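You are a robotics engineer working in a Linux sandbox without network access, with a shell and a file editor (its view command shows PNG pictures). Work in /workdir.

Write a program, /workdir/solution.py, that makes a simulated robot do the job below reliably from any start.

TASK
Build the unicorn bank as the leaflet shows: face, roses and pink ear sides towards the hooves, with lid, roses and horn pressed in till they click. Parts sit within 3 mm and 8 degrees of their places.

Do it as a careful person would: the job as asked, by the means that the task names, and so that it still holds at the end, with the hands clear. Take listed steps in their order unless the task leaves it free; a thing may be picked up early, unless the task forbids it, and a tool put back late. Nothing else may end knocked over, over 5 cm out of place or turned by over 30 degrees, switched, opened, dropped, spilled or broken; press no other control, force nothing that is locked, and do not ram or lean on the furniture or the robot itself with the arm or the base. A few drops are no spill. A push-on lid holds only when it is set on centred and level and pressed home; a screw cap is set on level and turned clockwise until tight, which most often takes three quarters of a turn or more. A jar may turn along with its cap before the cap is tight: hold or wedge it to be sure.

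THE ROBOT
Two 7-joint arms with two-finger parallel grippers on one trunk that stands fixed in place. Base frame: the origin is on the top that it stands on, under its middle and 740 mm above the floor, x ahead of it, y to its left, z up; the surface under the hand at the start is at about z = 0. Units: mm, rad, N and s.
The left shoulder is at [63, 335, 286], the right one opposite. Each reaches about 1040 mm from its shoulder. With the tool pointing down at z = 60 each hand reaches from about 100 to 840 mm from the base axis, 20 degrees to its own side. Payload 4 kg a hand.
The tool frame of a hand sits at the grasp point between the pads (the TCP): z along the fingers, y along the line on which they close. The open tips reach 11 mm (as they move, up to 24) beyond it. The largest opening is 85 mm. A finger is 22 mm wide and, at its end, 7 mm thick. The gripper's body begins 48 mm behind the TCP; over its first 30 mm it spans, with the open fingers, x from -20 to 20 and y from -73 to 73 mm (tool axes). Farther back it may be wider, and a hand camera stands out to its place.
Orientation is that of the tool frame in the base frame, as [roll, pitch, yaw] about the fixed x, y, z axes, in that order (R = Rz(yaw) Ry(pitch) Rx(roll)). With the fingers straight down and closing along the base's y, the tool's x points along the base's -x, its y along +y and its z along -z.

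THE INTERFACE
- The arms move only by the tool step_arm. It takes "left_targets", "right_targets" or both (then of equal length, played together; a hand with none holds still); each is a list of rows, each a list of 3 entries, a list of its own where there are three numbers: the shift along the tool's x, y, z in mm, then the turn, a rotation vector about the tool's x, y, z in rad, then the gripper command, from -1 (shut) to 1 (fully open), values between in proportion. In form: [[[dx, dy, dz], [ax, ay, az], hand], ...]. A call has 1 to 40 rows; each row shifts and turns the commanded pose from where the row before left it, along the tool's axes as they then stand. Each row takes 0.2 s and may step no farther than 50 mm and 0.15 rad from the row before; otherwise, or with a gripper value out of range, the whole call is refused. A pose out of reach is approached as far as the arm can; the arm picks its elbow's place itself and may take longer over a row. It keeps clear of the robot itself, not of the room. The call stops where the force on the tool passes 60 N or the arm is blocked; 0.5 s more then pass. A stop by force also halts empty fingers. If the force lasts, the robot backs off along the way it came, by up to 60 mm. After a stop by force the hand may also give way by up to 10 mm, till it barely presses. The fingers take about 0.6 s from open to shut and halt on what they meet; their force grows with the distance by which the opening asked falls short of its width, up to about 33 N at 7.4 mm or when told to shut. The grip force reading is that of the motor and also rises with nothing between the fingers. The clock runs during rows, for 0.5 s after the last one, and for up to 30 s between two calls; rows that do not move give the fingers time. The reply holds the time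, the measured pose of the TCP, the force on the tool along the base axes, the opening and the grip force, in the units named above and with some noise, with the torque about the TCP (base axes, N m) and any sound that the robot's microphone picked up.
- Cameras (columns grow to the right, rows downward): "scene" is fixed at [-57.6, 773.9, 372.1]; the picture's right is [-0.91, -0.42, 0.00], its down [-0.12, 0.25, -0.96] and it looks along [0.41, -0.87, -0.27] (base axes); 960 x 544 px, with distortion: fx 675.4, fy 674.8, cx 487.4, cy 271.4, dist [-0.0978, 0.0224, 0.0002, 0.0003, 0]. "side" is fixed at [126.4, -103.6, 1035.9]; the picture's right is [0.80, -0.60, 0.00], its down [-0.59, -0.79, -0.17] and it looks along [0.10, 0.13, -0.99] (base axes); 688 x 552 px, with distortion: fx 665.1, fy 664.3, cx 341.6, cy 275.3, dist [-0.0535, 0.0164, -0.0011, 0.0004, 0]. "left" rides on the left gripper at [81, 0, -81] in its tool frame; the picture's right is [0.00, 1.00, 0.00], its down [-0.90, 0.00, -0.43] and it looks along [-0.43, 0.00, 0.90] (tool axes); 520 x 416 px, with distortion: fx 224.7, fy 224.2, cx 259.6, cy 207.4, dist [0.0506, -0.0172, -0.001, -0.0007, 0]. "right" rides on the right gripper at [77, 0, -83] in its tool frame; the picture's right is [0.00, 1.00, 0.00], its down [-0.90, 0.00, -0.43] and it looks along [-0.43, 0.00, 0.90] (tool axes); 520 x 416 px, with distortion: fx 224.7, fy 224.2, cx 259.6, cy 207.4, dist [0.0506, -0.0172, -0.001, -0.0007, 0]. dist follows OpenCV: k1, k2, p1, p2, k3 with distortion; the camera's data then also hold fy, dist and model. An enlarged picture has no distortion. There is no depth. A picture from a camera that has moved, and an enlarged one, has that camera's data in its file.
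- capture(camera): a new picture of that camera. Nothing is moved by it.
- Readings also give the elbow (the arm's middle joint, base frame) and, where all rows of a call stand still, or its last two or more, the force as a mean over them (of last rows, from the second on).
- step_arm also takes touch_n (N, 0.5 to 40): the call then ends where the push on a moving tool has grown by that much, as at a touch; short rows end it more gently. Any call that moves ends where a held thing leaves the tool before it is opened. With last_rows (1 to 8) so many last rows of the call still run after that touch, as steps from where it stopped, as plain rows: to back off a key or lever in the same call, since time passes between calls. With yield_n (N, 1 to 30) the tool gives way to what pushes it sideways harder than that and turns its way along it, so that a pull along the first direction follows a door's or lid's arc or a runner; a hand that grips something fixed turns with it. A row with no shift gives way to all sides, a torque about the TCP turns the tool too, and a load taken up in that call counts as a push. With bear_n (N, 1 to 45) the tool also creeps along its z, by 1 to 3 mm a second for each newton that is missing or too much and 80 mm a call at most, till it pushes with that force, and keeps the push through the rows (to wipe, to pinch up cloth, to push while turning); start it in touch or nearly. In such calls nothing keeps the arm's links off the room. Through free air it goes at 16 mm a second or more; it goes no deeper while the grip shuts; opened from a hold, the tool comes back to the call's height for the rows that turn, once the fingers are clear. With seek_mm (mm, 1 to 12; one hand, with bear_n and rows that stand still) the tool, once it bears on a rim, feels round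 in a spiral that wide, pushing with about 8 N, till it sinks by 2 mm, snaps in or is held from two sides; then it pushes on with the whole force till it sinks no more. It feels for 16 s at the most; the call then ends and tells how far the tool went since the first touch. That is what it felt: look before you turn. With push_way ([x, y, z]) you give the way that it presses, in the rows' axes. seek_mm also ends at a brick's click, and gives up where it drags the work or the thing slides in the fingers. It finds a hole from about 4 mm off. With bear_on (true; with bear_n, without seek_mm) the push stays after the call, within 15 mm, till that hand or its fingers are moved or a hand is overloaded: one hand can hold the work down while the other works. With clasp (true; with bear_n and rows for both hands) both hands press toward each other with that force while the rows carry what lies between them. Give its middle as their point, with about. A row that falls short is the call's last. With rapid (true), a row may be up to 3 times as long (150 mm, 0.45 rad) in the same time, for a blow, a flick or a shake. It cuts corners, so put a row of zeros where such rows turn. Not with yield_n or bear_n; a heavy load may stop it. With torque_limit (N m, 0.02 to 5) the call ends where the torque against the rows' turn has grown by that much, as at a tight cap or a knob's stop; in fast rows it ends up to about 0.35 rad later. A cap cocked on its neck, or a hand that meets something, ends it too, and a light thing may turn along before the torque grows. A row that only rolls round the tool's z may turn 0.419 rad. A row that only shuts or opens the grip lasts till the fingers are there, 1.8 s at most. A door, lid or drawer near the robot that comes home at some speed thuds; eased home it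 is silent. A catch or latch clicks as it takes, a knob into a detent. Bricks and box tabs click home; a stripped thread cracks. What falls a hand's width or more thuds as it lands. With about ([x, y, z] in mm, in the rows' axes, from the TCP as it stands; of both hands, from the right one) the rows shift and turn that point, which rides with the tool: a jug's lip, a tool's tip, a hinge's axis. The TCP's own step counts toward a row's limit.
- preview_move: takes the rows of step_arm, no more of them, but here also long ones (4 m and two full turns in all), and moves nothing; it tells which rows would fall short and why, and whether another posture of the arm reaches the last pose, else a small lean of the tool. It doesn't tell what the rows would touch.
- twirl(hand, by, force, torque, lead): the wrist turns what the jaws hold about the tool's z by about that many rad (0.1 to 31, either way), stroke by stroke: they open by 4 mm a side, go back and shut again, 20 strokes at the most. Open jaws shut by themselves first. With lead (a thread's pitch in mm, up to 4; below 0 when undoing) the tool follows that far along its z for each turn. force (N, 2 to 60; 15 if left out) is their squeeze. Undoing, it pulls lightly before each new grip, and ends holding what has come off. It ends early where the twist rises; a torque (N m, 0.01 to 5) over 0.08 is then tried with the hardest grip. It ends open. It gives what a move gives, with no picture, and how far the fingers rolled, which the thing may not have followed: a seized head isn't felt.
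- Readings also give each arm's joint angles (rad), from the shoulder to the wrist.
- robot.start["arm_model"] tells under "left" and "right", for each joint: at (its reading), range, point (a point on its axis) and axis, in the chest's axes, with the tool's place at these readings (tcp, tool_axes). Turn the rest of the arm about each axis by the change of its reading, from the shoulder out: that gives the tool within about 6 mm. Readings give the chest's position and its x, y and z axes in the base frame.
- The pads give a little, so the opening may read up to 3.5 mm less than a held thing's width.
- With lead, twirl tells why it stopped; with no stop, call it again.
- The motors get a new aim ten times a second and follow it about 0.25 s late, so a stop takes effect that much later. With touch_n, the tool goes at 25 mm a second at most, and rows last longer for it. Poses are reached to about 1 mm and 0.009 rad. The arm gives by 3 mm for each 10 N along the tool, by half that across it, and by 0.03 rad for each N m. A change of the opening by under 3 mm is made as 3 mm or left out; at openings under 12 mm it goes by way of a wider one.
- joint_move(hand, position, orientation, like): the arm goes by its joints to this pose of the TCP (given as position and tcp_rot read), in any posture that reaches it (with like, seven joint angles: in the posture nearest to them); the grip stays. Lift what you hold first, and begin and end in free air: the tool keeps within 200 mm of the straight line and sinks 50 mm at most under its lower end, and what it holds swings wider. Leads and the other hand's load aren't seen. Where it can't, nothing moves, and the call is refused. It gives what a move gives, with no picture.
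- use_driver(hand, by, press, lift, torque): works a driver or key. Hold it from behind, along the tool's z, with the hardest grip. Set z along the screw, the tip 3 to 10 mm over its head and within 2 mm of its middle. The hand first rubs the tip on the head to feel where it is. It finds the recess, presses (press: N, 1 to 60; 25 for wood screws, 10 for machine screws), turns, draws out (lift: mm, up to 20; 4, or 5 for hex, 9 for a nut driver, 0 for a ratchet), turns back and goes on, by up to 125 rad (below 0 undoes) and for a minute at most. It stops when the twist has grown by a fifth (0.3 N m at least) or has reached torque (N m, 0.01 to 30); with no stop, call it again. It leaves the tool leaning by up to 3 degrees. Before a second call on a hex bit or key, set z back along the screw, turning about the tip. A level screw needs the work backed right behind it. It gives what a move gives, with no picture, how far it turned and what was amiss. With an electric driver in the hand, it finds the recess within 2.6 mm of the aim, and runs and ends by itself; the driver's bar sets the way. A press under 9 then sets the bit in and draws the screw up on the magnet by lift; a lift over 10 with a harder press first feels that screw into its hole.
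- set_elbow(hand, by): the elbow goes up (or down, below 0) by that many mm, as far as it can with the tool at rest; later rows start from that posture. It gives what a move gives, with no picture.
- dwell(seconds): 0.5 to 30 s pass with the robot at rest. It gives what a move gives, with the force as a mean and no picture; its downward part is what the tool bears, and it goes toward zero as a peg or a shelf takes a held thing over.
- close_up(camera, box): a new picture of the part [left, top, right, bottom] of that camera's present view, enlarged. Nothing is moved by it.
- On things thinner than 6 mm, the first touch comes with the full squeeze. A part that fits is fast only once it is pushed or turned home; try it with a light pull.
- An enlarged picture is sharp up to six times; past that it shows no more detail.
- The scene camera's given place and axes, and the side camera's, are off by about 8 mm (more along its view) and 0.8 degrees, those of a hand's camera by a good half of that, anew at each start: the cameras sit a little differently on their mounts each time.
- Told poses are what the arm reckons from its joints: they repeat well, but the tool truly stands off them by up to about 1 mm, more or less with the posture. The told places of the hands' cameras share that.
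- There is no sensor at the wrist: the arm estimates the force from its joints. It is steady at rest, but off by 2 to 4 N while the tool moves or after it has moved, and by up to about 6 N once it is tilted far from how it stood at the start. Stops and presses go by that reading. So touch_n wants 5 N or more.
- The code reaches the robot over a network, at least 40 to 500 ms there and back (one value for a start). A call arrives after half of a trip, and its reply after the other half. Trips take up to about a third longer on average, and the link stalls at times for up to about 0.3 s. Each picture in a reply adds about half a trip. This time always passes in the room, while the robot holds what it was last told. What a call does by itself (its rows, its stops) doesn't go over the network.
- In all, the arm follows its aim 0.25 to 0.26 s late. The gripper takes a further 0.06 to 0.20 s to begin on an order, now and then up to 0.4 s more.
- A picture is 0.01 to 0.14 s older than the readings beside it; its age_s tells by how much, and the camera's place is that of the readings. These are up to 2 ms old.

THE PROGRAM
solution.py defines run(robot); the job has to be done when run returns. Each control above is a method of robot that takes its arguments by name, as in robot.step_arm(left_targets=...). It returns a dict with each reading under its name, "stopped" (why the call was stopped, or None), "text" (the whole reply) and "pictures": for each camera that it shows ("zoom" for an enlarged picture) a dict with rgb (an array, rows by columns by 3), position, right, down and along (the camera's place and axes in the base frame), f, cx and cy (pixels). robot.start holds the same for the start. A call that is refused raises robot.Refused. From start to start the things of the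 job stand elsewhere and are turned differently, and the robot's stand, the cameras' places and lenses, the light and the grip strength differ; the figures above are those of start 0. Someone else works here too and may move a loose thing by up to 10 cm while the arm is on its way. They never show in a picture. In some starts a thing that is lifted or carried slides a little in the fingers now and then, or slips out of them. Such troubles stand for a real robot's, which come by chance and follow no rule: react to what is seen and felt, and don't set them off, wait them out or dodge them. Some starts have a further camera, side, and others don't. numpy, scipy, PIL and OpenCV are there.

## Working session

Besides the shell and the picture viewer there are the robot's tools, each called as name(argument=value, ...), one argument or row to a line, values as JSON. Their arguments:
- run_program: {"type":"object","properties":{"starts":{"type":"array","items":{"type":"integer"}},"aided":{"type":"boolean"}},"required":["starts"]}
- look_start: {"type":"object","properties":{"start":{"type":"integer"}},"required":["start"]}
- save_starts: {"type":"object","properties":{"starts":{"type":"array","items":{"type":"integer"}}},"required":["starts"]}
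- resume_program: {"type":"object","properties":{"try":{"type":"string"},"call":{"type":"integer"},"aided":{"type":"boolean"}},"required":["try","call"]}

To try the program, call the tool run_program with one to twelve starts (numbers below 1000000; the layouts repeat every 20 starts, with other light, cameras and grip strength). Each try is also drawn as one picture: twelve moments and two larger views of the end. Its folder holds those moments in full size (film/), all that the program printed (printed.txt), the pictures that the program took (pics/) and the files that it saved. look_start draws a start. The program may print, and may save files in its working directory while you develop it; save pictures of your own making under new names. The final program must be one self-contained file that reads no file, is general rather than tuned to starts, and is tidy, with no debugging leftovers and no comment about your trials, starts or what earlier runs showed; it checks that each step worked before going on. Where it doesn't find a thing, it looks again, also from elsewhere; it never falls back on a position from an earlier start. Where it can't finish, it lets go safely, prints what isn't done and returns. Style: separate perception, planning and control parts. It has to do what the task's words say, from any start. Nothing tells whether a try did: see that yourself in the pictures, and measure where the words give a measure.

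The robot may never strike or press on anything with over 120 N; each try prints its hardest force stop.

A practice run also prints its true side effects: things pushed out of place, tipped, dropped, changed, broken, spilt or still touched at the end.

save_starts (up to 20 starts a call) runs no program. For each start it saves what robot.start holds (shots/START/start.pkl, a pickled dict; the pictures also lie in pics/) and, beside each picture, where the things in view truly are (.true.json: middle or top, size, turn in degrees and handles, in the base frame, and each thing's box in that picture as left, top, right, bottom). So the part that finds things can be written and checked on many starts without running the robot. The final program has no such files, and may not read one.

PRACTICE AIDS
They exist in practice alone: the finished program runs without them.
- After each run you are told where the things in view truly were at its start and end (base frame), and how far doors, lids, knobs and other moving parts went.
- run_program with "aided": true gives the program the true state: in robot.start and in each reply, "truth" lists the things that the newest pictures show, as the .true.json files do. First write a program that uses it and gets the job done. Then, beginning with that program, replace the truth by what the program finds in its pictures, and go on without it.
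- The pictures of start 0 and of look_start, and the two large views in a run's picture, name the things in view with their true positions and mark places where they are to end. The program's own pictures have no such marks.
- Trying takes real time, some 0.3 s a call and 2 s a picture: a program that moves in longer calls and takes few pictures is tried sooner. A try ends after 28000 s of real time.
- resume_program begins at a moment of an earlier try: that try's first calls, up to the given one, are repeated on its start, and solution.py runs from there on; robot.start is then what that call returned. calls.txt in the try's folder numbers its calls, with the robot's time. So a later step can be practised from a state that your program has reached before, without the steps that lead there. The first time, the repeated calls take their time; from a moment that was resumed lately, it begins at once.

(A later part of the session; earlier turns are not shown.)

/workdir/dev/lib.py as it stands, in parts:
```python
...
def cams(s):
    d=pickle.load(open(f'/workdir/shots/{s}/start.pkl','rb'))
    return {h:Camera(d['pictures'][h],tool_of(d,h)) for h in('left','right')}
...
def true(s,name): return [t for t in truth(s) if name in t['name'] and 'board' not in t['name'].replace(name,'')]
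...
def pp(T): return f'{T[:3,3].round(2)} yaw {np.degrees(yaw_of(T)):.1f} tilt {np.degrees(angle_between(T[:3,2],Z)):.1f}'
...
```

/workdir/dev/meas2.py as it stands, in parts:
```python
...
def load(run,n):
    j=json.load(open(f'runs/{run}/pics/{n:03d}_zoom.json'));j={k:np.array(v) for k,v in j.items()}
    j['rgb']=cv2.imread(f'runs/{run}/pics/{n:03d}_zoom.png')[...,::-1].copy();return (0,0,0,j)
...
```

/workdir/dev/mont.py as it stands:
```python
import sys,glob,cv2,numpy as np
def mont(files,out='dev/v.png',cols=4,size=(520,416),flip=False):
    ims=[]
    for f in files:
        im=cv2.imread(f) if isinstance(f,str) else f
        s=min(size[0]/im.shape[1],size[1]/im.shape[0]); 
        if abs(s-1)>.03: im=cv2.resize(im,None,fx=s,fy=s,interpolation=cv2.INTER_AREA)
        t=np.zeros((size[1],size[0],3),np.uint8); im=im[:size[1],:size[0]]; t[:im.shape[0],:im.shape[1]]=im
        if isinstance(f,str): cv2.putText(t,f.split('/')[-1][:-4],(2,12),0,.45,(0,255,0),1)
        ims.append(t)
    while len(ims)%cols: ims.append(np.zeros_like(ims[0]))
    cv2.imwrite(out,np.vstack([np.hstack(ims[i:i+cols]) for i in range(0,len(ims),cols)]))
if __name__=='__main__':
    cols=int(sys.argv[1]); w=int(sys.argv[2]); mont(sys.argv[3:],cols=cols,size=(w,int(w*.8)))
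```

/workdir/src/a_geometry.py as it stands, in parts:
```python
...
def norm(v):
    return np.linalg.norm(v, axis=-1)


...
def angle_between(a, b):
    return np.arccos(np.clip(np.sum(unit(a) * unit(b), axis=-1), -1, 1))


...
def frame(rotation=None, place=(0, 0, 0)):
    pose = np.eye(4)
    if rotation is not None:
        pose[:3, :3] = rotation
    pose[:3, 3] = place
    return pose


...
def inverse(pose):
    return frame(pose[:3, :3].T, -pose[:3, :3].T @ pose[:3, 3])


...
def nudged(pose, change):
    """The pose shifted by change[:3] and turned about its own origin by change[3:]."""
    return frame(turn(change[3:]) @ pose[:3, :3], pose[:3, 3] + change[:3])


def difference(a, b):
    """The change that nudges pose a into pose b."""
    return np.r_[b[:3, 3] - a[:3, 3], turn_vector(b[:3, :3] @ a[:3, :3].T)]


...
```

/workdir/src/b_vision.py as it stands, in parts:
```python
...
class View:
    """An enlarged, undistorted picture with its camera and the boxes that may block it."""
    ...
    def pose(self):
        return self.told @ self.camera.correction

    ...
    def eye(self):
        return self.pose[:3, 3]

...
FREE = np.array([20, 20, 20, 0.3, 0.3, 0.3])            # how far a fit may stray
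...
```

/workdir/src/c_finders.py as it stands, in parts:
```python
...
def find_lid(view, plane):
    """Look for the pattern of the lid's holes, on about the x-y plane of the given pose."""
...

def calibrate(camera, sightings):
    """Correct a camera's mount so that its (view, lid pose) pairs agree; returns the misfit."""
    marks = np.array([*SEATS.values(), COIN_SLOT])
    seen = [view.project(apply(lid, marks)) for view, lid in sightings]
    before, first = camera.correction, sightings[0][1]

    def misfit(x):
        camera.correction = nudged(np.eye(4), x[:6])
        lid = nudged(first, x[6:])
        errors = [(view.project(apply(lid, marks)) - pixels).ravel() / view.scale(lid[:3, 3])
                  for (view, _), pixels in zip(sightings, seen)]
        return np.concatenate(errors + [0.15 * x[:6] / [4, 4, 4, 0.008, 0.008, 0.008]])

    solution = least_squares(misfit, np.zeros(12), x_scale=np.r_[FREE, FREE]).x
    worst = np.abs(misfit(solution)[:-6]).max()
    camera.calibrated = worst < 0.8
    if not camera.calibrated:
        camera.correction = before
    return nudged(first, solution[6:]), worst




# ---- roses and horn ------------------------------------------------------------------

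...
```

```bash
cd /workdir; cat src/f_grasps.py src/g_control.py; cat dev/h0.py dev/x4.py dev/x5.py dev/lib.py dev/build.py
```

```text
# ======================================================================================
# Planning: viewpoints and grasps
# ======================================================================================

def tilted_tools(yaws, tilts):
    """Tool orientations, by degrees of yaw and of tilt towards the camera's side."""
    return np.array([turn(Z * yaw * DEG) @ turn(Y * tilt * DEG) @ DOWN
                     for yaw in yaws for tilt in tilts])


def viewpoints(camera, point, span):
    """Tool poses from which the camera has the point that far off, clear of the fingers."""
    mark = camera.mount[:3, 3] + span * unit(Z - 0.2 * X)
    return np.array([frame(rotation, point - rotation @ mark)
                     for rotation in tilted_tools(range(0, 360, 20), range(-45, 46, 15))])


def sight_lines(camera, tools, point):
    return unit((tools @ camera.mount)[:, :3, 3] - point)


def blocked_sight(camera, tools, point, solids):
    """A cost for the tool poses from which something stands before the point."""
    lines = point + sight_lines(camera, tools, point)[:, None] * np.arange(22, 130, 8)[:, None]
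    return np.clip(1 - gaps(as_spheres(lines), solids).min(1) / 12, 0, 1) * 4


def pinch(point, pointing, closing, depth, width, offset=0.0):
    """The tool pose at which the pads hold a point, so far from their tips and middles."""
    across = np.cross(closing, pointing)
    return frame(np.column_stack([across, closing, pointing]),
                 point + pointing * (depth - fingertip(width)) - across * offset)


def sleeve_grasps():
    """Pinches on the wall, by preference upright and with a cheek towards the camera."""
    for angle, side, tilt in grid(np.arange(0, 360, 15) * DEG, (-1, 1), (-20 * DEG, 0, 20 * DEG)):
        closing = side * heading(angle)
        grasp = pinch(47.0 * heading(angle), turn(closing * tilt) @ -Z, closing, 13.0, 4.0)
        camera = apply(grasp, 80 * X) * [1, 1, 0]
        yield grasp, 2 * abs(tilt) + 1.5 * (angle_between(camera, -Y) > 60 * DEG)


def lid_grasps():
    """Pinches on the mane's sides, by preference upright and with the holes in sight."""
    for side, tilt in grid((-1, 1), np.arange(-60, 61, 15) * DEG):
        pointing = turn(X * tilt) @ -Z
        depth = (12.0 - 0.5 * PAD_WIDTH * abs(np.sin(tilt))) / np.cos(tilt)
        grasp = pinch(MANE_FOOT + 15.5 * Z, pointing, side * X, depth, MANE_SIZE[0])
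        yield grasp, 1.5 * tilt ** 2 + 0.4 * (grasp[1, 0] > 0)
# ======================================================================================
# Control
# ======================================================================================

class Rig:
    """The robot: its newest readings and its two hands."""

    def __init__(self, robot):
        self.robot = robot
        self.readings = dict(robot.start)
        self.hands = [Hand(self, side) for side in ("left", "right")]

    def call(self, control, **arguments):
        reply = getattr(self.robot, control)(**arguments)
        self.readings.update(reply)
        return reply


class Hand:
    """One arm with its gripper and its camera."""

    def __init__(self, rig, side):
        self.rig, self.side = rig, side
        start = rig.readings
        chest = frame(np.transpose(start["chest axes"]), start["chest position"])
        self.arm = Arm(start["arm_model"][side], chest)
        self.camera = Camera(start["pictures"][side], self.pose)
        self.aim = self.pose            # the commanded pose, from which rows count
        self.asked = self.opening       # the commanded opening
        self.held = None                # the name of the part in the fingers
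        self.grip = None                # that part's pose in the tool's frame

    def reading(self, name):
        return np.array(self.rig.readings[f"{self.side}_{name}"], float)

    @property
    def pose(self):
        return frame(Rotation.from_euler("xyz", self.reading("tcp_rot")).as_matrix(),
                     self.reading("position"))

    @property
    def opening(self):
        return float(self.reading("grip_width"))

    @property
    def force(self):
        return self.reading("wrist_force")

    @property
    def posture(self):
        return self.reading("joint angles")

    @property
    def other(self):
        return next(hand for hand in self.rig.hands if hand is not self)

    def play(self, steps, **options):
        """Run rows of (shift, turn) at the commanded opening."""
        command = float(np.clip(2 * self.asked / MAX_OPENING - 1, -1, 1))
        rows = [[list(map(float, shift)), list(map(float, spin)), command] for shift, spin in steps]
        return self.rig.call("step_arm", **{f"{self.side}_targets": rows}, **options)

    def move(self, goal, pace=30.0, **options):
        """Go straight to a pose by so many mm a row; tells whether nothing stopped the hand."""
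        way = difference(self.aim, goal)
        count = int(min(40, max(norm(way[:3]) / pace, norm(way[3:]) / 0.1) + 1))
        spin = self.aim[:3, :3].T @ way[3:] / count
        steps = [((self.aim[:3, :3] @ turn(spin * row)).T @ way[:3] / count, spin)
                 for row in range(count)]
        stopped = self.play(steps, **options)["stopped"]
        self.aim = self.pose if stopped else goal
        return not stopped

    def shift(self, way, pace=30.0, **options):
        return self.move(shifted(self.aim, way), pace, **options)

    def rest(self, rows=3, **options):
        return self.play([((0, 0, 0), (0, 0, 0))] * rows, **options)

    def set_opening(self, opening):
        self.asked = opening
        self.rest(1)

    def follow(self, route, goal):
        """Move by the joints through a chain of postures, the last of which is at the goal."""
        poses = [*self.arm.place(np.array(route))[0][:-1], goal]
        for posture, pose in zip(route, poses):
            reply = self.rig.call(
                "joint_move", hand=self.side, position=pose[:3, 3].tolist(), like=posture.tolist(),
                orientation=Rotation.from_matrix(pose[:3, :3]).as_euler("xyz").tolist())
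            self.aim = self.pose if reply["stopped"] else pose
            if reply["stopped"]:
                raise Trouble(f"the {self.side} arm stopped on its way: {reply['stopped']}")

    def picture(self, box, of=None):
        """An enlarged picture; what the hand holds blocks it, unless it is a picture of that."""
        reply = self.rig.call("close_up", camera=self.side, box=box)
        blockers = [(hand.pose, finger_boxes(hand.opening)) for hand in self.rig.hands]
        if self.held not in (None, of):
            blockers += map(boxes_of, placed(self.pose @ self.grip, SHAPES[kind_of(self.held)]))
        return View(reply["pictures"]["zoom"], self.camera, blockers)

    def look_at(self, point, radius, of=None):
        """A picture of a ball round that point."""
        axes = (self.pose @ self.camera.mount)[:3, :3]
        return self.picture(self.camera.box(self.pose, circle(radius, count=8) @ axes.T + point), of)

    def obstacles(self, room, without=()):
        return room.solids((self.held, *without)) + arm_solids(self.other.arm, self.other.posture)

    def travel(self, room, tools, costs=0.0, lift=0.0, opening=None, among=()):
        """Go to the height above the best of some tool poses, and return that pose.

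        The fingers may come down among the named things.
        """
        load = [] if self.held is None else \
            apply(self.grip, surface_points(SHAPES[kind_of(self.held)]))
        router = Router(self.arm, self.obstacles(room), self.opening, load)
        for _ in range(3):
            start = self.posture
            for tool, route in routes_to(router, start, tools, costs, opening or self.opening,
                                         lift, self.obstacles(room, among)):
                try:
                    self.follow(route, raised(tool, lift))
                    return tool
                except self.rig.robot.Refused:
                    if stride(start, self.posture) > 0.05:
                        break
            else:
                break
        raise Trouble(f"no clear way for the {self.side} hand")

    def line_up(self, goal, height):
        """Come down to a height above a pose, and take out what the joints leave off."""
        goal, offset = raised(goal, height), np.zeros(6)
        for _ in range(3):
            self.move(raised(nudged(goal, offset), 10))
            self.shift(-10 * Z, pace=2.5)
            error = difference(self.pose, goal)
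            if norm(error[:2]) < 0.3 and norm(error[3:]) < 0.006:
                break
            offset += error * 0.9
import pickle,time
np.set_printoptions(precision=3,suppress=True,linewidth=170)
def pp(T): return f'{T[:3,3].round(2)} yaw {np.degrees(yaw_of(T)):.1f} tilt {np.degrees(angle_between(T[:3,2],Z)):.1f}'
LOG=[];N=[0]
_call=Rig.call
def call(self,control,**k):
    N[0]+=1
    try: r=_call(self,control,**k)
    except self.robot.Refused as e: print('   refused',control,e,k if control=='joint_move' else '');raise
    extra=[l for l in r['text'].split('\n') if not l.startswith(('time','left_','right_','chest','stops so','left joints','right joints'))]
    if control!='close_up' and extra: print('   #',N[0],control,extra)
    return r
Rig.call=call
_pic=Hand.picture
def pic(self,box,of=None):
    v=_pic(self,box,of);LOG.append((N[0],self.side,self.camera.correction,v.blockers,self.pose,self.opening));pickle.dump(LOG,open('log.pkl','wb'));return v
Hand.picture=pic
_rt=routes_to
def routes_to(*a):
    pickle.dump((a[0].arm.__dict__,[tuple(s) for s in a[0].solids],a[0].spheres,a[1:6],[tuple(s) for s in a[6]]),open('route.pkl','wb'))
    return _rt(*a)
def grasp_plan(hand,room,name,gr,goal,opening,among):
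    G=np.array([g for g,_ in gr]);c=np.array([c for _,c in gr])
    c=c+site_costs(hand.arm,goal@G,12,hand.obstacles(room,(name,*among)),100)
    return G,c
def setup(robot):
    rig=Rig(robot);room=Room();left,right=rig.hands
    room.poses['leaflet']=level_frame((420,50,0),-np.pi/2);V=[]
    for hand,y in((right,-250),(left,80),(left,300)):
        yaws=np.arange(-30,31,10);hand.travel(room,np.array([frame(R,(310,y,380)) for R in tilted_tools(yaws,[0])]),np.abs(yaws)/30)
        V+=[hand.picture(b) for b in ([0,0,310,248],[210,0,520,248])]
    right.travel(room,np.array([frame(R,(300,-420,400)) for R in tilted_tools(range(0,360,30),[0])]))
    P=room.poses;P.update(find_boards(V));P['leaflet']=find_leaflet(V)
    P['cup']=best_fit(map(find_cup,V[2:])).pose;P['lid']=best_fit(find_lid(v,frame(place=(0,0,20))) for v in V[2:]).pose;P['sleeve']=best_fit(find_sleeve(v,P['cup']) for v in V[2:]).pose
    for n in EAR_STANDS: P[n]=P['rack']@frame(place=EAR_STANDS[n])
    for k in P: print(k,pp(P[k]))
    return rig,room,V
def calib(hand,room):
    P=room.poses;S=[];used=[]
    for span in(190,150,190,150):
        p=P['lid'][:3,3];T=viewpoints(hand.camera,p,span);sl=sight_lines(hand.camera,T,p)
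        c=blocked_sight(hand.camera,T,p,room.solids(['lid']))+8*np.maximum(angle_between(sl,Z)-35*DEG,0)
        for u in used: c=c+3*np.maximum(0,45*DEG-angle_between(T[:,:3,2],u[:3,2]))+2*np.maximum(0,60*DEG-angle_between(T[:,:3,1],u[:3,1]))
        used.append(hand.travel(room,T,c));v=hand.look_at(p,62);f=find_lid(v,P['lid']);print('lid',N[0],pp(f.pose),round(f.support,2));P['lid']=f.pose;S.append((v,f.pose))
    P['lid'],w=calibrate(hand.camera,S);print('calibrated',pp(P['lid']),round(w,2),difference(np.eye(4),hand.camera.correction))
def run(robot):
    rig,room,V=setup(robot);hand=rig.hands[0];P=room.poses
    calib(hand,room)
    P['cup']=best_fit(map(find_cup,V[2:])).pose;P['sleeve']=best_fit(find_sleeve(v,P['cup']) for v in V[2:]).pose
    # sleeve
    vs=[]
    for i in range(3):
        p=P['sleeve'][:3,3]-40*Z;T=viewpoints(hand.camera,p,240);sl=sight_lines(hand.camera,T,p)
        c=blocked_sight(hand.camera,T,p,room.solids(['sleeve']))+6*np.abs(angle_between(sl,Z)-40*DEG)
        for v in vs: c=c+3*np.maximum(0,110*DEG-angle_between(sl*[1,1,0],(v.eye-p)*[1,1,0]))
        hand.travel(room,T,c);vs.append(hand.look_at(p,85));f=fit_outline(sleeve_outline,P['sleeve'],vs,(5,3,2,1,.6))
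        P['sleeve'],n=find_face(vs,f.pose);print('sleeve',N[0],pp(P['sleeve']),round(f.support,2),n)
        if n==2: break
    goal=P['cup']@frame(place=Z*(CUP_HEIGHT+15))
    G,c=grasp_plan(hand,room,'sleeve',list(sleeve_grasps()),goal,30,['cup'])
    hand.asked=30;hand.rest(1)
    tool=hand.travel(room,P['sleeve']@G,c,70,30,['sleeve']);g=inverse(P['sleeve'])@tool
    v=hand.look_at(P['sleeve'][:3,3],65);f=fit_outline(sleeve_outline,P['sleeve'],[v]+vs);print('gate',N[0],pp(f.pose),round(f.support,2));P['sleeve']=f.pose
    hand.move(raised(f.pose@g,25));print(hand.move(f.pose@g,5,touch_n=8));hand.set_opening(0);hand.rest(3);print('width',hand.opening,hand.reading('finger_force'))
    hand.held='sleeve';hand.grip=inverse(hand.pose)@f.pose;hand.shift(70*Z,15)
    def inhand(model,r):
        T=hand.pose@hand.grip;v=hand.look_at(T[:3,3],r,hand.held);f=fit_outline(model,T,[v],(4,2,1,.6,.6));print('in hand',N[0],difference(T,f.pose),round(f.support,2));hand.grip=inverse(hand.pose)@f.pose
    inhand(sleeve_outline,65)
    tool=goal@inverse(hand.grip);hand.travel(room,tool[None],0,115,12,['cup'])
    hand.move(shifted(hand.aim,-75*unit(tool[:3,0]*[1,1,0])));v=hand.look_at(P['cup'][:3,3]+50*Z,90)
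    f=fit_outline(cup_outline,P['cup'],[v],(5,3,2,1,.6),STANDING);print('cup',N[0],pp(P['cup']),'->',pp(f.pose),round(f.support,2));P['cup']=f.pose
    inhand(sleeve_outline,65)
    goal=P['cup']@frame(place=Z*(CUP_HEIGHT+15));tool=goal@inverse(hand.grip)
    hand.move(raised(tool,100));hand.line_up(tool,76);print('lined',difference(hand.pose,raised(tool,76)))
    for d,pace in((12,1.5),(30,4),(34,4)):
        ok=hand.shift(-d*Z,pace,touch_n=6);print(ok,pp(hand.pose@hand.grip),hand.force)
        if not ok: break
    inhand(sleeve_outline,65)
    hand.set_opening(24);hand.rest(3);hand.held=None;hand.shift(80*Z)
    v=hand.look_at(P['cup'][:3,3]+80*Z,75);f=fit_outline(sleeve_outline,P['cup']@frame(place=Z*89),[v],(4,2,1,.6));print('sleeve on',N[0],pp(f.pose),round(f.support,2));P['sleeve']=f.pose
    # lid
    goal=P['cup']@frame(place=Z*LID_SEAT)
    G,c=grasp_plan(hand,room,'lid',list(lid_grasps()),goal,26,[])
    tool=hand.travel(room,P['lid']@G,c,70,24);g=inverse(P['lid'])@tool
    v=hand.look_at(P['lid'][:3,3],65);f=fit_outline(lid_model(),P['lid'],[v]);print('gate',N[0],pp(f.pose),round(f.support,2));P['lid']=f.pose
    hand.move(raised(f.pose@g,30));print(hand.move(f.pose@g,5,touch_n=8));hand.set_opening(0);hand.rest(3);print('width',hand.opening,hand.reading('finger_force'))
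    hand.held='lid';hand.grip=inverse(hand.pose)@f.pose;hand.shift(70*Z,15)
    inhand(lid_model(),65)
    tool=goal@inverse(hand.grip);hand.travel(room,tool[None],0,80,12)
    hand.move(shifted(hand.aim,-75*unit(tool[:3,0]*[1,1,0])));v=hand.look_at(P['sleeve'][:3,3],70)
    f=fit_outline(sleeve_outline,P['sleeve'],[v],(5,3,2,1,.6));print('sleeve',N[0],pp(f.pose),round(f.support,2))
    inhand(lid_model(),65)
    goal[:2,3]=f.pose[:2,3];tool=goal@inverse(hand.grip)
    hand.move(raised(tool,50));hand.line_up(tool,15);print('lined',difference(hand.pose,raised(tool,15)))
    ok=hand.shift(-20*Z,1,touch_n=6);print(ok,pp(hand.pose@hand.grip),hand.force)
    for i in range(6):
        hand.shift(-2*Z,1);hand.rest(3);print(N[0],pp(hand.pose@hand.grip),hand.force)
        if hand.force[2]>35: break
    inhand(lid_model(),65)
    hand.set_opening(24);hand.rest(3);hand.held=None;hand.shift(80*Z)
    v=hand.look_at(goal[:3,3],65);f=fit_outline(lid_model(),goal,[v],(4,2,1,.6));print('lid on',N[0],pp(f.pose),round(f.support,2));P['lid']=f.pose
    pickle.dump((P,[h.camera.correction for h in rig.hands]),open('state.pkl','wb'))
def run(robot):
    rig,room,V=setup(robot);P=room.poses;rng=np.random.default_rng(0);out=[]
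    hand=rig.hands[0];p=P['lid'][:3,3].copy()
    def shot(tag):
        v=hand.look_at(p,66);r=rig.readings
        out.append((tag,r['pictures']['zoom'],v.blockers,hand.pose,hand.posture))
    for i in range(16):
        T=viewpoints(hand.camera,p,rng.uniform(130,220));sl=sight_lines(hand.camera,T,p)
        c=blocked_sight(hand.camera,T,p,room.solids(['lid']))+8*np.maximum(angle_between(sl,Z)-45*DEG,0)+rng.uniform(0,12,len(T))
        t=hand.travel(room,T,c);shot('r%d'%i)
        if i in(0,5,10):
            for d in((50,0,10),(0,60,10),(-40,0,10),(0,-60,10),(0,0,70)):
                hand.move(shifted(t,t[:3,:3]@np.array(d)*[1,1,0]+Z*d[2]));shot('t%d'%i)
    pickle.dump(out,open('cal.pkl','wb'))
import glob,sys,pickle,json,os
_ns=globals()
for _f in sorted(glob.glob('/workdir/src/[a-y]_*.py')): exec(compile(open(_f).read(),_f,'exec'),_ns)
sys.path.insert(0,'/workdir/dev')
from mont import mont
def tool_of(r,h): return frame(Rotation.from_euler('xyz',r[h+'_tcp_rot']).as_matrix(),r[h+'_position'])
def cams(s):
    d=pickle.load(open(f'/workdir/shots/{s}/start.pkl','rb'))
    return {h:Camera(d['pictures'][h],tool_of(d,h)) for h in('left','right')}
def truth(s):
    T={}
    for f in glob.glob(f'/workdir/shots/{s%20}/pics/*.true.json'):
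        for t in json.load(open(f))['things']: T[(t['name'],tuple(t['centre']))]=t
    return list(T.values())
def true(s,name): return [t for t in truth(s) if name in t['name'] and 'board' not in t['name'].replace(name,'')]
def draw(view,items,k=1):
    im=np.clip(view.rgb[...,::-1],0,255).astype(np.uint8).copy()
    if k!=1: im=cv2.resize(im,None,fx=k,fy=k,interpolation=cv2.INTER_CUBIC)
    for model,pose in items:
        for o in model(view,pose):
            P=apply(pose,o.points);u=(view.project(P)+.5)*k-.5
            for (a,b),s in zip(u,view.sees(P)):
                if 0<=a<im.shape[1]-1 and 0<=b<im.shape[0]-1: im[int(round(b)),int(round(a))]=(0,255,0) if s else (0,0,255)
    return im
def pp(T): return f'{T[:3,3].round(2)} yaw {np.degrees(yaw_of(T)):.1f} tilt {np.degrees(angle_between(T[:3,2],Z)):.1f}'
np.set_printoptions(precision=3,suppress=True,linewidth=170)
SURVEYS={int(f.split('start')[1].split('/')[0]):f for f in sorted(glob.glob('/workdir/runs/0[01][09]_start*/survey.pkl'))}
def survey(s):
    C=cams(s);L=pickle.load(open(SURVEYS[s],'rb'))
    return [(l[0],l[1],View(l[2],C[l[1]],[(t,finger_boxes(o)) for t,o in l[3]]),l[4] if len(l)>4 else None) for l in L]
def tpose(t): return level_frame(t['centre'],t['yaw']*DEG)
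import glob,sys
files=sorted(glob.glob('/workdir/src/[a-y]_*.py'))+sys.argv[1:]
open('/workdir/solution.py','w').write('\n\n'.join(open(f).read().rstrip('\n')+'\n' for f in files))
```

```bash
cd /workdir; cat > dev/t10.py <<'EOF'
exec(open('/workdir/dev/lib.py').read())
for s in (17,9):
    L=pickle.load(open(f'runs/014_start{s}/cal.pkl','rb'))
    if not os.path.exists(f'shots/{s}'): print('no shots',s)
    cam=cams(s)['left']
    V=[View(l[1],cam,l[2]) for l in L]
    print([ (t['name'],t['centre'],t['yaw'],t.get('size')) for t in true(s,'lid')])
    F=[find_lid(v,frame(place=(0,0,22))) for v in V]
    for l,v,f in zip(L,V,F): print(l[0],pp(f.pose),round(f.support,2),round(norm(v.eye-f.pose[:3,3])), l[4].round(2))
    pickle.dump([(l[0],v.told,inverse(v.told)@f.pose,f.support,l[3],l[4]) for l,v,f in zip(L,V,F)],open(f'dev/calfit{s}.pkl','wb'))
EOF
python3 dev/t10.py
```

```text
[('maned bank lid', [236.0, 336.0, 28.0], -158.0, [98.0, 98.0, 38.0])]
r0 [232.17 337.63  26.77] yaw -158.2 tilt 0.4 1.0 187 [-0.98  0.77 -0.81  2.01  0.33  1.07  2.42]
t0 [232.24 337.72  26.26] yaw -158.2 tilt 0.5 1.0 188 [-1.    0.69 -0.85  2.16  0.29  0.99  2.38]
t0 [231.77 337.73  26.32] yaw -158.2 tilt 0.5 1.0 205 [-1.15  0.72 -0.81  2.06  0.36  1.1   2.54]
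t0 [232.29 337.88  27.09] yaw -158.2 tilt 0.4 1.0 207 [-0.98  0.78 -0.81  1.91  0.33  1.16  2.44]
t0 [232.44 337.96  26.96] yaw -158.2 tilt 0.5 1.0 203 [-0.84  0.78 -0.84  1.96  0.28  1.08  2.3 ]
t0 [231.7  337.57  26.4 ] yaw -158.2 tilt 0.6 1.0 248 [-1.08  0.58 -0.95  2.06  0.2   1.19  2.44]
r1 [231.72 336.94  26.12] yaw -158.1 tilt 0.5 1.0 150 [-0.78  0.52 -0.56  2.3   0.25  0.64  2.47]
r2 [242.01 334.52  23.93] yaw -157.9 tilt 0.5 1.0 173 [-0.36  0.42  0.02  2.25 -0.2   0.98 -0.16]
r3 [238.76 338.03  26.52] yaw -158.3 tilt 0.3 1.0 144 [ 0.85  0.99  0.65  1.91 -0.24  1.14 -2.5 ]
r4 [235.21 340.04  26.14] yaw -158.1 tilt 0.2 1.0 211 [ 0.69  0.34  0.71  2.22 -0.16  0.91 -2.66]
r5 [239.69 330.67  24.76] yaw -158.0 tilt 0.6 0.99 193 [ 0.77  0.22  0.96  2.41 -0.16  0.87  0.32]
t5 [239.7  330.5   24.74] yaw -157.9 tilt 0.6 1.0 224 [ 0.73  0.3   0.95  2.27 -0.22  0.96  0.38]
t5 [239.75 330.53  24.28] yaw -158.0 tilt 0.6 1.0 208 [ 1.    0.17  0.9   2.39 -0.19  0.92  0.05]
t5 [239.69 330.49  25.  ] yaw -158.0 tilt 0.7 1.0 190 [ 0.88  0.04  0.99  2.51 -0.01  0.88  0.11]
t5 [239.97 330.48  25.44] yaw -157.9 tilt 0.7 0.97 212 [ 0.63  0.22  1.09  2.38 -0.1   0.9   0.54]
t5 [239.94 329.99  25.13] yaw -158.0 tilt 0.8 0.99 254 [ 0.91 -0.12  0.88  2.32  0.09  1.16 -0.09]
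r6 [236.47 328.7   23.44] yaw -157.8 tilt 0.7 1.0 214 [0.79 0.41 0.59 2.15 0.03 1.11 0.49]
r7 [239.25 338.27  26.45] yaw -158.2 tilt 0.3 1.0 204 [ 0.97  0.54  0.51  2.14  0.03  0.96 -2.58]
r8 [238.77 338.13  26.4 ] yaw -158.3 tilt 0.3 0.99 139 [ 0.85  1.    0.65  1.92 -0.24  1.12 -2.49]
r9 [239.88 337.44  26.83] yaw -158.3 tilt 0.2 1.0 188 [ 1.14  0.9   0.7   1.96 -0.14  1.14 -2.45]
r10 [238.7  329.29  23.62] yaw -157.9 tilt 0.7 1.0 188 [ 0.56  0.45  0.54  2.18 -0.06  1.07  0.39]
t10 [238.45 329.17  23.41] yaw -157.8 tilt 0.6 1.0 221 [ 0.56  0.48  0.52  2.05 -0.07  1.17  0.37]
t10 [238.39 329.57  23.01] yaw -157.9 tilt 0.6 1.0 201 [ 0.72  0.39  0.5   2.2  -0.12  1.12  0.23]
t10 [238.67 329.79  23.7 ] yaw -157.9 tilt 0.7 1.0 175 [ 0.56  0.36  0.56  2.28 -0.01  1.05  0.38]
t10 [238.46 329.4   24.03] yaw -157.8 tilt 0.6 1.0 204 [0.41 0.45 0.58 2.13 0.02 1.09 0.52]
t10 [238.63 328.98  23.6 ] yaw -157.8 tilt 0.6 1.0 232 [0.6  0.2  0.56 2.18 0.06 1.28 0.3 ]
r11 [234.38 328.98  23.46] yaw -157.8 tilt 0.7 1.0 189 [ 0.5   0.35 -0.    2.29  0.32  0.98  0.3 ]
r12 [231.15 337.12  26.14] yaw -158.1 tilt 0.5 1.0 218 [-0.94  0.35 -0.73  2.2   0.14  0.91  2.56]
r13 [231.56 336.42  26.93] yaw -158.2 tilt 0.4 1.0 183 [-0.98  0.63 -0.47  2.11  0.03  0.92  2.6 ]
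r14 [231.57 336.2   26.88] yaw -158.2 tilt 0.4 1.0 186 [-0.99  0.62 -0.47  2.11  0.03  0.93  2.6 ]
r15 [240.97 332.87  24.14] yaw -157.9 tilt 0.6 1.0 147 [-0.55  0.52 -0.46  2.26  0.11  0.93 -0.36]
[('maned bank lid', [372.0, 200.0, 28.0], -56.0, [98.0, 98.0, 38.0])]
r0 [372.84 203.33  20.45] yaw -55.8 tilt 0.2 1.0 188 [ 0.29  0.41 -0.02  2.03  0.02  0.7   2.47]
t0 [372.94 203.44  21.11] yaw -55.9 tilt 0.2 1.0 213 [ 0.36  0.32 -0.05  2.14  0.03  0.68  2.36]
t0 [372.76 203.34  20.44] yaw -55.9 tilt 0.3 1.0 207 [ 0.13  0.33 -0.04  2.12  0.01  0.69  2.62]
t0 [372.83 203.52  20.25] yaw -55.8 tilt 0.3 1.0 196 [ 0.23  0.45 -0.02  1.92  0.01  0.78  2.53]
t0 [373.2  203.55  20.67] yaw -55.8 tilt 0.2 1.0 208 [ 0.39  0.46 -0.04  1.89  0.03  0.79  2.34]
t0 [373.31 203.72  20.7 ] yaw -55.9 tilt 0.2 1.0 258 [ 0.26  0.28 -0.05  1.93  0.02  0.93  2.47]
r1 [370.1  202.99  22.04] yaw -55.8 tilt 0.2 1.0 149 [ 0.8   0.52 -0.01  2.16  0.76  0.78  0.66]
r2 [373.28 195.49  22.03] yaw -55.8 tilt 0.3 0.99 179 [-0.02  0.54  0.01  2.   -0.54  0.97 -0.61]
r3 [371.85 194.97  21.2 ] yaw -55.8 tilt 0.2 0.99 152 [ 0.27  0.48  0.01  2.09 -0.32  0.75 -0.7 ]
r4 [375.48 197.03  22.26] yaw -55.8 tilt 0.3 1.0 215 [-0.17  0.31  0.04  2.3  -0.85  0.75 -0.84]
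r5 [369.1  195.8   21.36] yaw -55.8 tilt 0.2 0.99 200 [ 0.31  0.46 -0.    1.91 -0.1   1.02 -0.26]
t5 [368.92 195.95  21.55] yaw -55.8 tilt 0.3 1.0 232 [ 0.29  0.53  0.01  1.75 -0.09  1.12 -0.23]
t5 [369.21 196.    21.14] yaw -55.8 tilt 0.3 1.0 214 [ 0.43  0.48 -0.03  1.83 -0.12  1.07 -0.39]
t5 [368.97 195.7   21.17] yaw -55.8 tilt 0.3 0.99 194 [ 0.34  0.38 -0.01  2.02 -0.1   0.99 -0.28]
t5 [368.84 195.92  21.39] yaw -55.8 tilt 0.3 1.0 218 [ 0.19  0.41  0.03  1.95 -0.07  1.03 -0.12]
t5 [368.86 195.64  21.17] yaw -55.8 tilt 0.2 1.0 258 [ 0.32  0.31 -0.01  1.86 -0.09  1.21 -0.29]
r6 [373.71 195.24  20.85] yaw -55.8 tilt 0.2 1.0 222 [ 0.51  0.29  0.04  2.09 -0.02  0.77 -1.51]
r7 [368.75 202.47  20.62] yaw -55.8 tilt 0.1 1.0 207 [ 0.23  0.3  -0.05  2.12  0.02  0.71  1.45]
r8 [367.69 199.8   21.73] yaw -55.8 tilt 0.1 1.0 144 [0.57 0.68 0.   1.8  0.25 1.15 0.32]
r9 [368.05 201.18  21.36] yaw -55.8 tilt 0.1 1.0 193 [ 0.53  0.42 -0.    2.    0.25  0.91  0.68]
r10 [367.98 201.29  21.33] yaw -55.8 tilt 0.1 1.0 194 [ 0.54  0.42 -0.    2.    0.25  0.91  0.68]
t10 [367.98 201.44  21.49] yaw -55.8 tilt 0.2 1.0 225 [ 0.6   0.46 -0.03  1.88  0.23  1.    0.62]
t10 [367.96 201.35  20.99] yaw -55.8 tilt 0.2 0.99 209 [ 0.62  0.32 -0.04  2.12  0.24  0.9   0.56]
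t10 [367.98 201.38  20.7 ] yaw -55.8 tilt 0.1 1.0 189 [0.45 0.36 0.01 2.06 0.27 0.89 0.76]
t10 [367.67 201.53  21.35] yaw -55.8 tilt 0.2 1.0 212 [0.44 0.49 0.   1.83 0.26 0.99 0.79]
t10 [367.91 201.77  21.23] yaw -55.8 tilt 0.2 0.99 253 [ 0.48  0.28 -0.03  1.93  0.24  1.11  0.77]
r11 [367.68 200.03  22.07] yaw -55.8 tilt 0.2 1.0 195 [0.61 0.66 0.01 1.66 0.22 1.3  0.34]
r12 [369.12 202.41  21.56] yaw -55.8 tilt 0.1 1.0 218 [ 0.56  0.35 -0.05  2.01  0.32  0.92  0.92]
r13 [369.74 202.93  20.6 ] yaw -55.8 tilt 0.1 1.0 185 [ 0.22  0.38 -0.04  2.11  0.02  0.66  1.82]
r14 [369.03 202.55  22.09] yaw -55.8 tilt 0.2 1.0 186 [0.8  0.54 0.01 1.94 0.48 1.03 0.62]
r15 [369.14 202.25  21.77] yaw -55.8 tilt 0.2 1.0 149 [0.75 0.58 0.01 2.01 0.54 0.93 0.59]
```

```bash
cd /workdir; cat > dev/t11.py <<'EOF'
exec(open('/workdir/dev/lib.py').read())
SIG=np.array([.3,.3,.3,.0012,.0012,.0012])
def cal(D,prior=[4,4,5,.008,.008,.008],z=None):
    first=D[0][1]@D[0][2]
    def res(x):
        C=nudged(np.eye(4),x[:6]);lid=nudged(first,x[6:])
        r=[difference(lid,d[1]@C@d[2])/SIG for d in D]+[x[:6]/prior]
        if z: r.append([(lid[2,3]-z)/.3])
        return np.concatenate(r)
    s=least_squares(res,np.zeros(12),x_scale=np.r_[FREE,FREE])
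    cov=np.linalg.inv(s.jac.T@s.jac)
    return s.x[:6],nudged(first,s.x[6:]),(res(s.x)[:6*len(D)].reshape(-1,6)*SIG),np.sqrt(np.diag(cov))
for s in (17,9):
    D=pickle.load(open(f'dev/calfit{s}.pkl','rb'))
    x,lid,r,sd=cal(D);print(x,pp(lid),'\nrms',r.std(0)*[1,1,1,1000,1000,1000],'max',np.abs(r).max(0),'\nsd',sd)
    R=[d for d in D if d[0][0]=='r'];rng=np.random.default_rng(0)
    for k in(3,4,6):
        xs=np.array([np.r_[(c:=cal([R[i] for i in rng.choice(16,k,replace=False)]))[0]-x,c[1][:3,3]-lid[:3,3]] for _ in range(30)])
        print(k,np.sqrt((xs**2).mean(0)))
    for d,e in zip(D,r): print(d[0],e*[1,1,1,1000,1000,1000],'tilt',round(np.degrees(angle_between(d[4][:3,2],-Z))))
EOF
python3 dev/t11.py
```

```text
[-3.213  0.212  3.945 -0.007 -0.005 -0.004] [235.87 335.09  22.34] yaw -158.0 tilt 0.1 
rms [0.126 0.133 0.176 1.673 1.183 0.492] max [0.295 0.335 0.312 0.005 0.003 0.001] 
sd [0.071 0.091 0.17  0.    0.    0.001 0.088 0.056 0.167 0.    0.    0.001]
3 [0.811 0.514 1.143 0.002 0.001 0.003 0.57  0.723 1.187]
4 [0.203 0.402 0.381 0.002 0.001 0.002 0.124 0.109 0.428]
6 [0.114 0.184 0.236 0.001 0.001 0.001 0.17  0.051 0.205]
r0 [-0.058 -0.154  0.126  1.455 -0.492  0.015] tilt 30
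t0 [-0.031  0.11  -0.064 -0.962  1.165  0.165] tilt 30
t0 [-0.176  0.131  0.03   2.542  1.929  0.341] tilt 30
t0 [ 0.218  0.02   0.225  1.845 -0.614  0.569] tilt 30
t0 [0.075 0.053 0.018 1.377 0.442 0.264] tilt 30
t0 [-0.035 -0.043 -0.028  0.933  2.533  0.129] tilt 30
r1 [-0.009 -0.111 -0.093  0.84   0.881  0.124] tilt 15
r2 [ 0.111  0.007  0.174  0.795  0.623 -0.354] tilt 30
r3 [-0.008  0.007 -0.098 -1.745  1.134  0.632] tilt 45
r4 [-0.052 -0.1   -0.099 -4.839  0.146  0.466] tilt 15
r5 [-0.073  0.016  0.03   0.117 -0.576 -0.123] tilt 15
t5 [-0.135 -0.064  0.312 -0.222 -0.15   0.237] tilt 15
t5 [-0.053 -0.058 -0.067  0.603 -0.944 -0.885] tilt 15
t5 [-0.144 -0.132 -0.016  1.804 -3.166 -0.706] tilt 15
t5 [ 0.101 -0.117  0.279 -0.223 -0.541  0.246] tilt 15
t5 [-0.295 -0.198  0.271 -0.603 -3.155 -0.616] tilt 15
r6 [ 0.097 -0.011 -0.1   -0.907 -0.334  0.117] tilt 30
r7 [ 0.073 -0.077 -0.261 -2.142  0.182  0.297] tilt 30
r8 [ 0.017  0.131 -0.208 -1.801  0.612  0.754] tilt 45
r9 [ 0.154  0.228  0.043 -2.157  0.641  0.014] tilt 45
r10 [ 0.267 -0.158 -0.031 -0.851 -0.212 -0.175] tilt 30
t10 [ 0.006 -0.115  0.007 -0.719  0.777  0.44 ] tilt 30
t10 [ 0.045  0.154 -0.294 -0.062  0.123 -0.638] tilt 30
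t10 [ 0.153  0.335 -0.238  0.122 -2.158 -1.412] tilt 30
t10 [-0.158  0.059 -0.057 -0.663  0.398  0.191] tilt 30
t10 [-0.099  0.036 -0.299 -0.322 -0.253  0.036] tilt 30
r11 [ 0.173 -0.144 -0.166 -1.633  0.447  0.226] tilt 30
r12 [ 0.046  0.021 -0.11   0.359 -0.142  0.337] tilt 15
r13 [-0.025  0.052  0.24   3.168  0.038  0.059] tilt 30
r14 [ 0.011 -0.162  0.193  3.301  0.621  0.184] tilt 30
r15 [-0.199  0.285  0.282  0.59   0.042 -0.934] tilt 30
[-3.047 -1.212 -1.838  0.003 -0.002 -0.001] [371.77 199.29  21.62] yaw -55.8 tilt 0.1 
rms [0.154 0.132 0.151 0.943 0.663 0.313] max [0.348 0.219 0.461 0.003 0.002 0.001] 
sd [0.108 0.206 0.241 0.    0.001 0.001 0.063 0.059 0.306 0.    0.    0.001]
3 [0.503 0.508 0.642 0.001 0.001 0.001 0.517 0.236 0.762]
4 [0.347 0.35  0.362 0.001 0.001 0.001 0.222 0.115 0.528]
6 [0.112 0.175 0.17  0.    0.001 0.001 0.061 0.074 0.255]
r0 [-0.106  0.005 -0.149  0.717  0.613 -0.056] tilt 0
t0 [-0.041  0.101  0.352  1.203  0.338 -0.18 ] tilt 0
t0 [-0.192 -0.009 -0.035  1.231 -0.636 -0.559] tilt 0
t0 [-0.142  0.148 -0.213 -0.393 -1.473 -0.056] tilt 0
t0 [ 0.198  0.186 -0.047  0.071 -0.513  0.083] tilt 0
t0 [ 0.19   0.19   0.105  0.736  0.448 -0.277] tilt 0
r1 [-0.1   -0.187  0.152  0.314 -0.138 -0.599] tilt 30
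r2 [-0.071  0.161  0.052  0.314  0.574 -0.397] tilt 30
r3 [-0.086 -0.139 -0.06   0.708  0.206 -0.28 ] tilt 15
r4 [-0.147 -0.172  0.21   0.093  0.247 -0.309] tilt 30
r5 [ 0.023 -0.09   0.022 -0.4   -0.368  0.4  ] tilt 15
t5 [-0.137  0.095  0.06   0.359  0.718  0.077] tilt 15
t5 [ 0.172  0.139 -0.065  0.431  1.404 -0.295] tilt 15
t5 [-0.085 -0.17  -0.027 -0.712  0.01  -0.056] tilt 15
t5 [-0.212  0.048 -0.052 -0.95  -0.07   0.512] tilt 15
t5 [ 0.012 -0.121 -0.091 -0.299 -0.696  0.329] tilt 15
r6 [ 0.252 -0.083  0.197  0.951  0.957 -0.016] tilt 0
r7 [-0.086  0.082  0.023 -0.778  0.337  0.374] tilt 0
r8 [ 0.054 -0.066 -0.171  0.585 -0.725 -0.022] tilt 30
r9 [ 0.088 -0.158  0.07  -1.068 -0.803 -0.2  ] tilt 15
r10 [ 0.025 -0.048  0.042 -0.851 -0.89  -0.193] tilt 15
t10 [ 0.054  0.078  0.04   0.644 -0.375  0.418] tilt 15
t10 [ 0.023 -0.021 -0.174  1.2   -0.495  0.184] tilt 15
t10 [ 0.038  0.014 -0.461 -2.354 -0.015  0.265] tilt 15
t10 [-0.261  0.179 -0.057  0.595  0.185  0.493] tilt 15
t10 [ 0.119  0.219 -0.007 -2.566  1.505  0.64 ] tilt 15
r11 [0.187 0.109 0.064 0.648 0.391 0.175] tilt 30
r12 [ 0.26  -0.192  0.227 -0.658  0.072 -0.212] tilt 15
r13 [-0.348 -0.206  0.011 -1.006  0.271 -0.083] tilt 0
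r14 [ 0.127  0.052  0.113  0.773 -0.681 -0.217] tilt 30
r15 [ 0.192 -0.142 -0.131  0.464 -0.398  0.056] tilt 30
```

```bash
cd /workdir; python3 - <<'EOF'
import re
p='src/c_finders.py';s=open(p).read()
a=s.index('def calibrate(');b=s.index('# ---- roses and horn')
s=s[:a]+'''def calibrate(camera, sightings):
    """Correct a camera's mount so that (told camera pose, lid in the camera) pairs agree.

    Returns the lid's pose, or None where they can't be made to agree.
    """
    scatter = np.array([0.2, 0.2, 0.25, 0.0015, 0.0015, 0.0006])
    first = sightings[0][0] @ sightings[0][1]

    def misfit(x):
        correction, lid = nudged(np.eye(4), x[:6]), nudged(first, x[6:])
        errors = [difference(lid, told @ correction @ seen) / scatter for told, seen in sightings]
        return np.concatenate(errors + [x[:6] / [4, 4, 5, 0.008, 0.008, 0.008]])

    solution = least_squares(misfit, np.zeros(12), x_scale=np.r_[FREE, FREE]).x
    if np.abs(misfit(solution)).max() > 5:
        return None
    camera.correction, camera.calibrated = nudged(np.eye(4), solution[:6]), True
    return nudged(first, solution[6:])


'''+s[b:]
open(p,'w').write(s)
p='dev/h0.py';s=open(p).read()
s=s.replace("for span in(190,150,190,150):","for span in(190,150,190,150,170):")
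s=s.replace("S.append((v,f.pose))","S.append((v.told,inverse(v.pose)@f.pose))")
s=s.replace("P['lid'],w=calibrate(hand.camera,S);print('calibrated',pp(P['lid']),round(w,2),","P['lid']=calibrate(hand.camera,S);print('calibrated',pp(P['lid']),")
open(p,'w').write(s)
EOF
python3 dev/build.py dev/h0.py dev/x4.py; python3 -c "import ast;ast.parse(open('/workdir/solution.py').read())"
```

```text
(no output)
```

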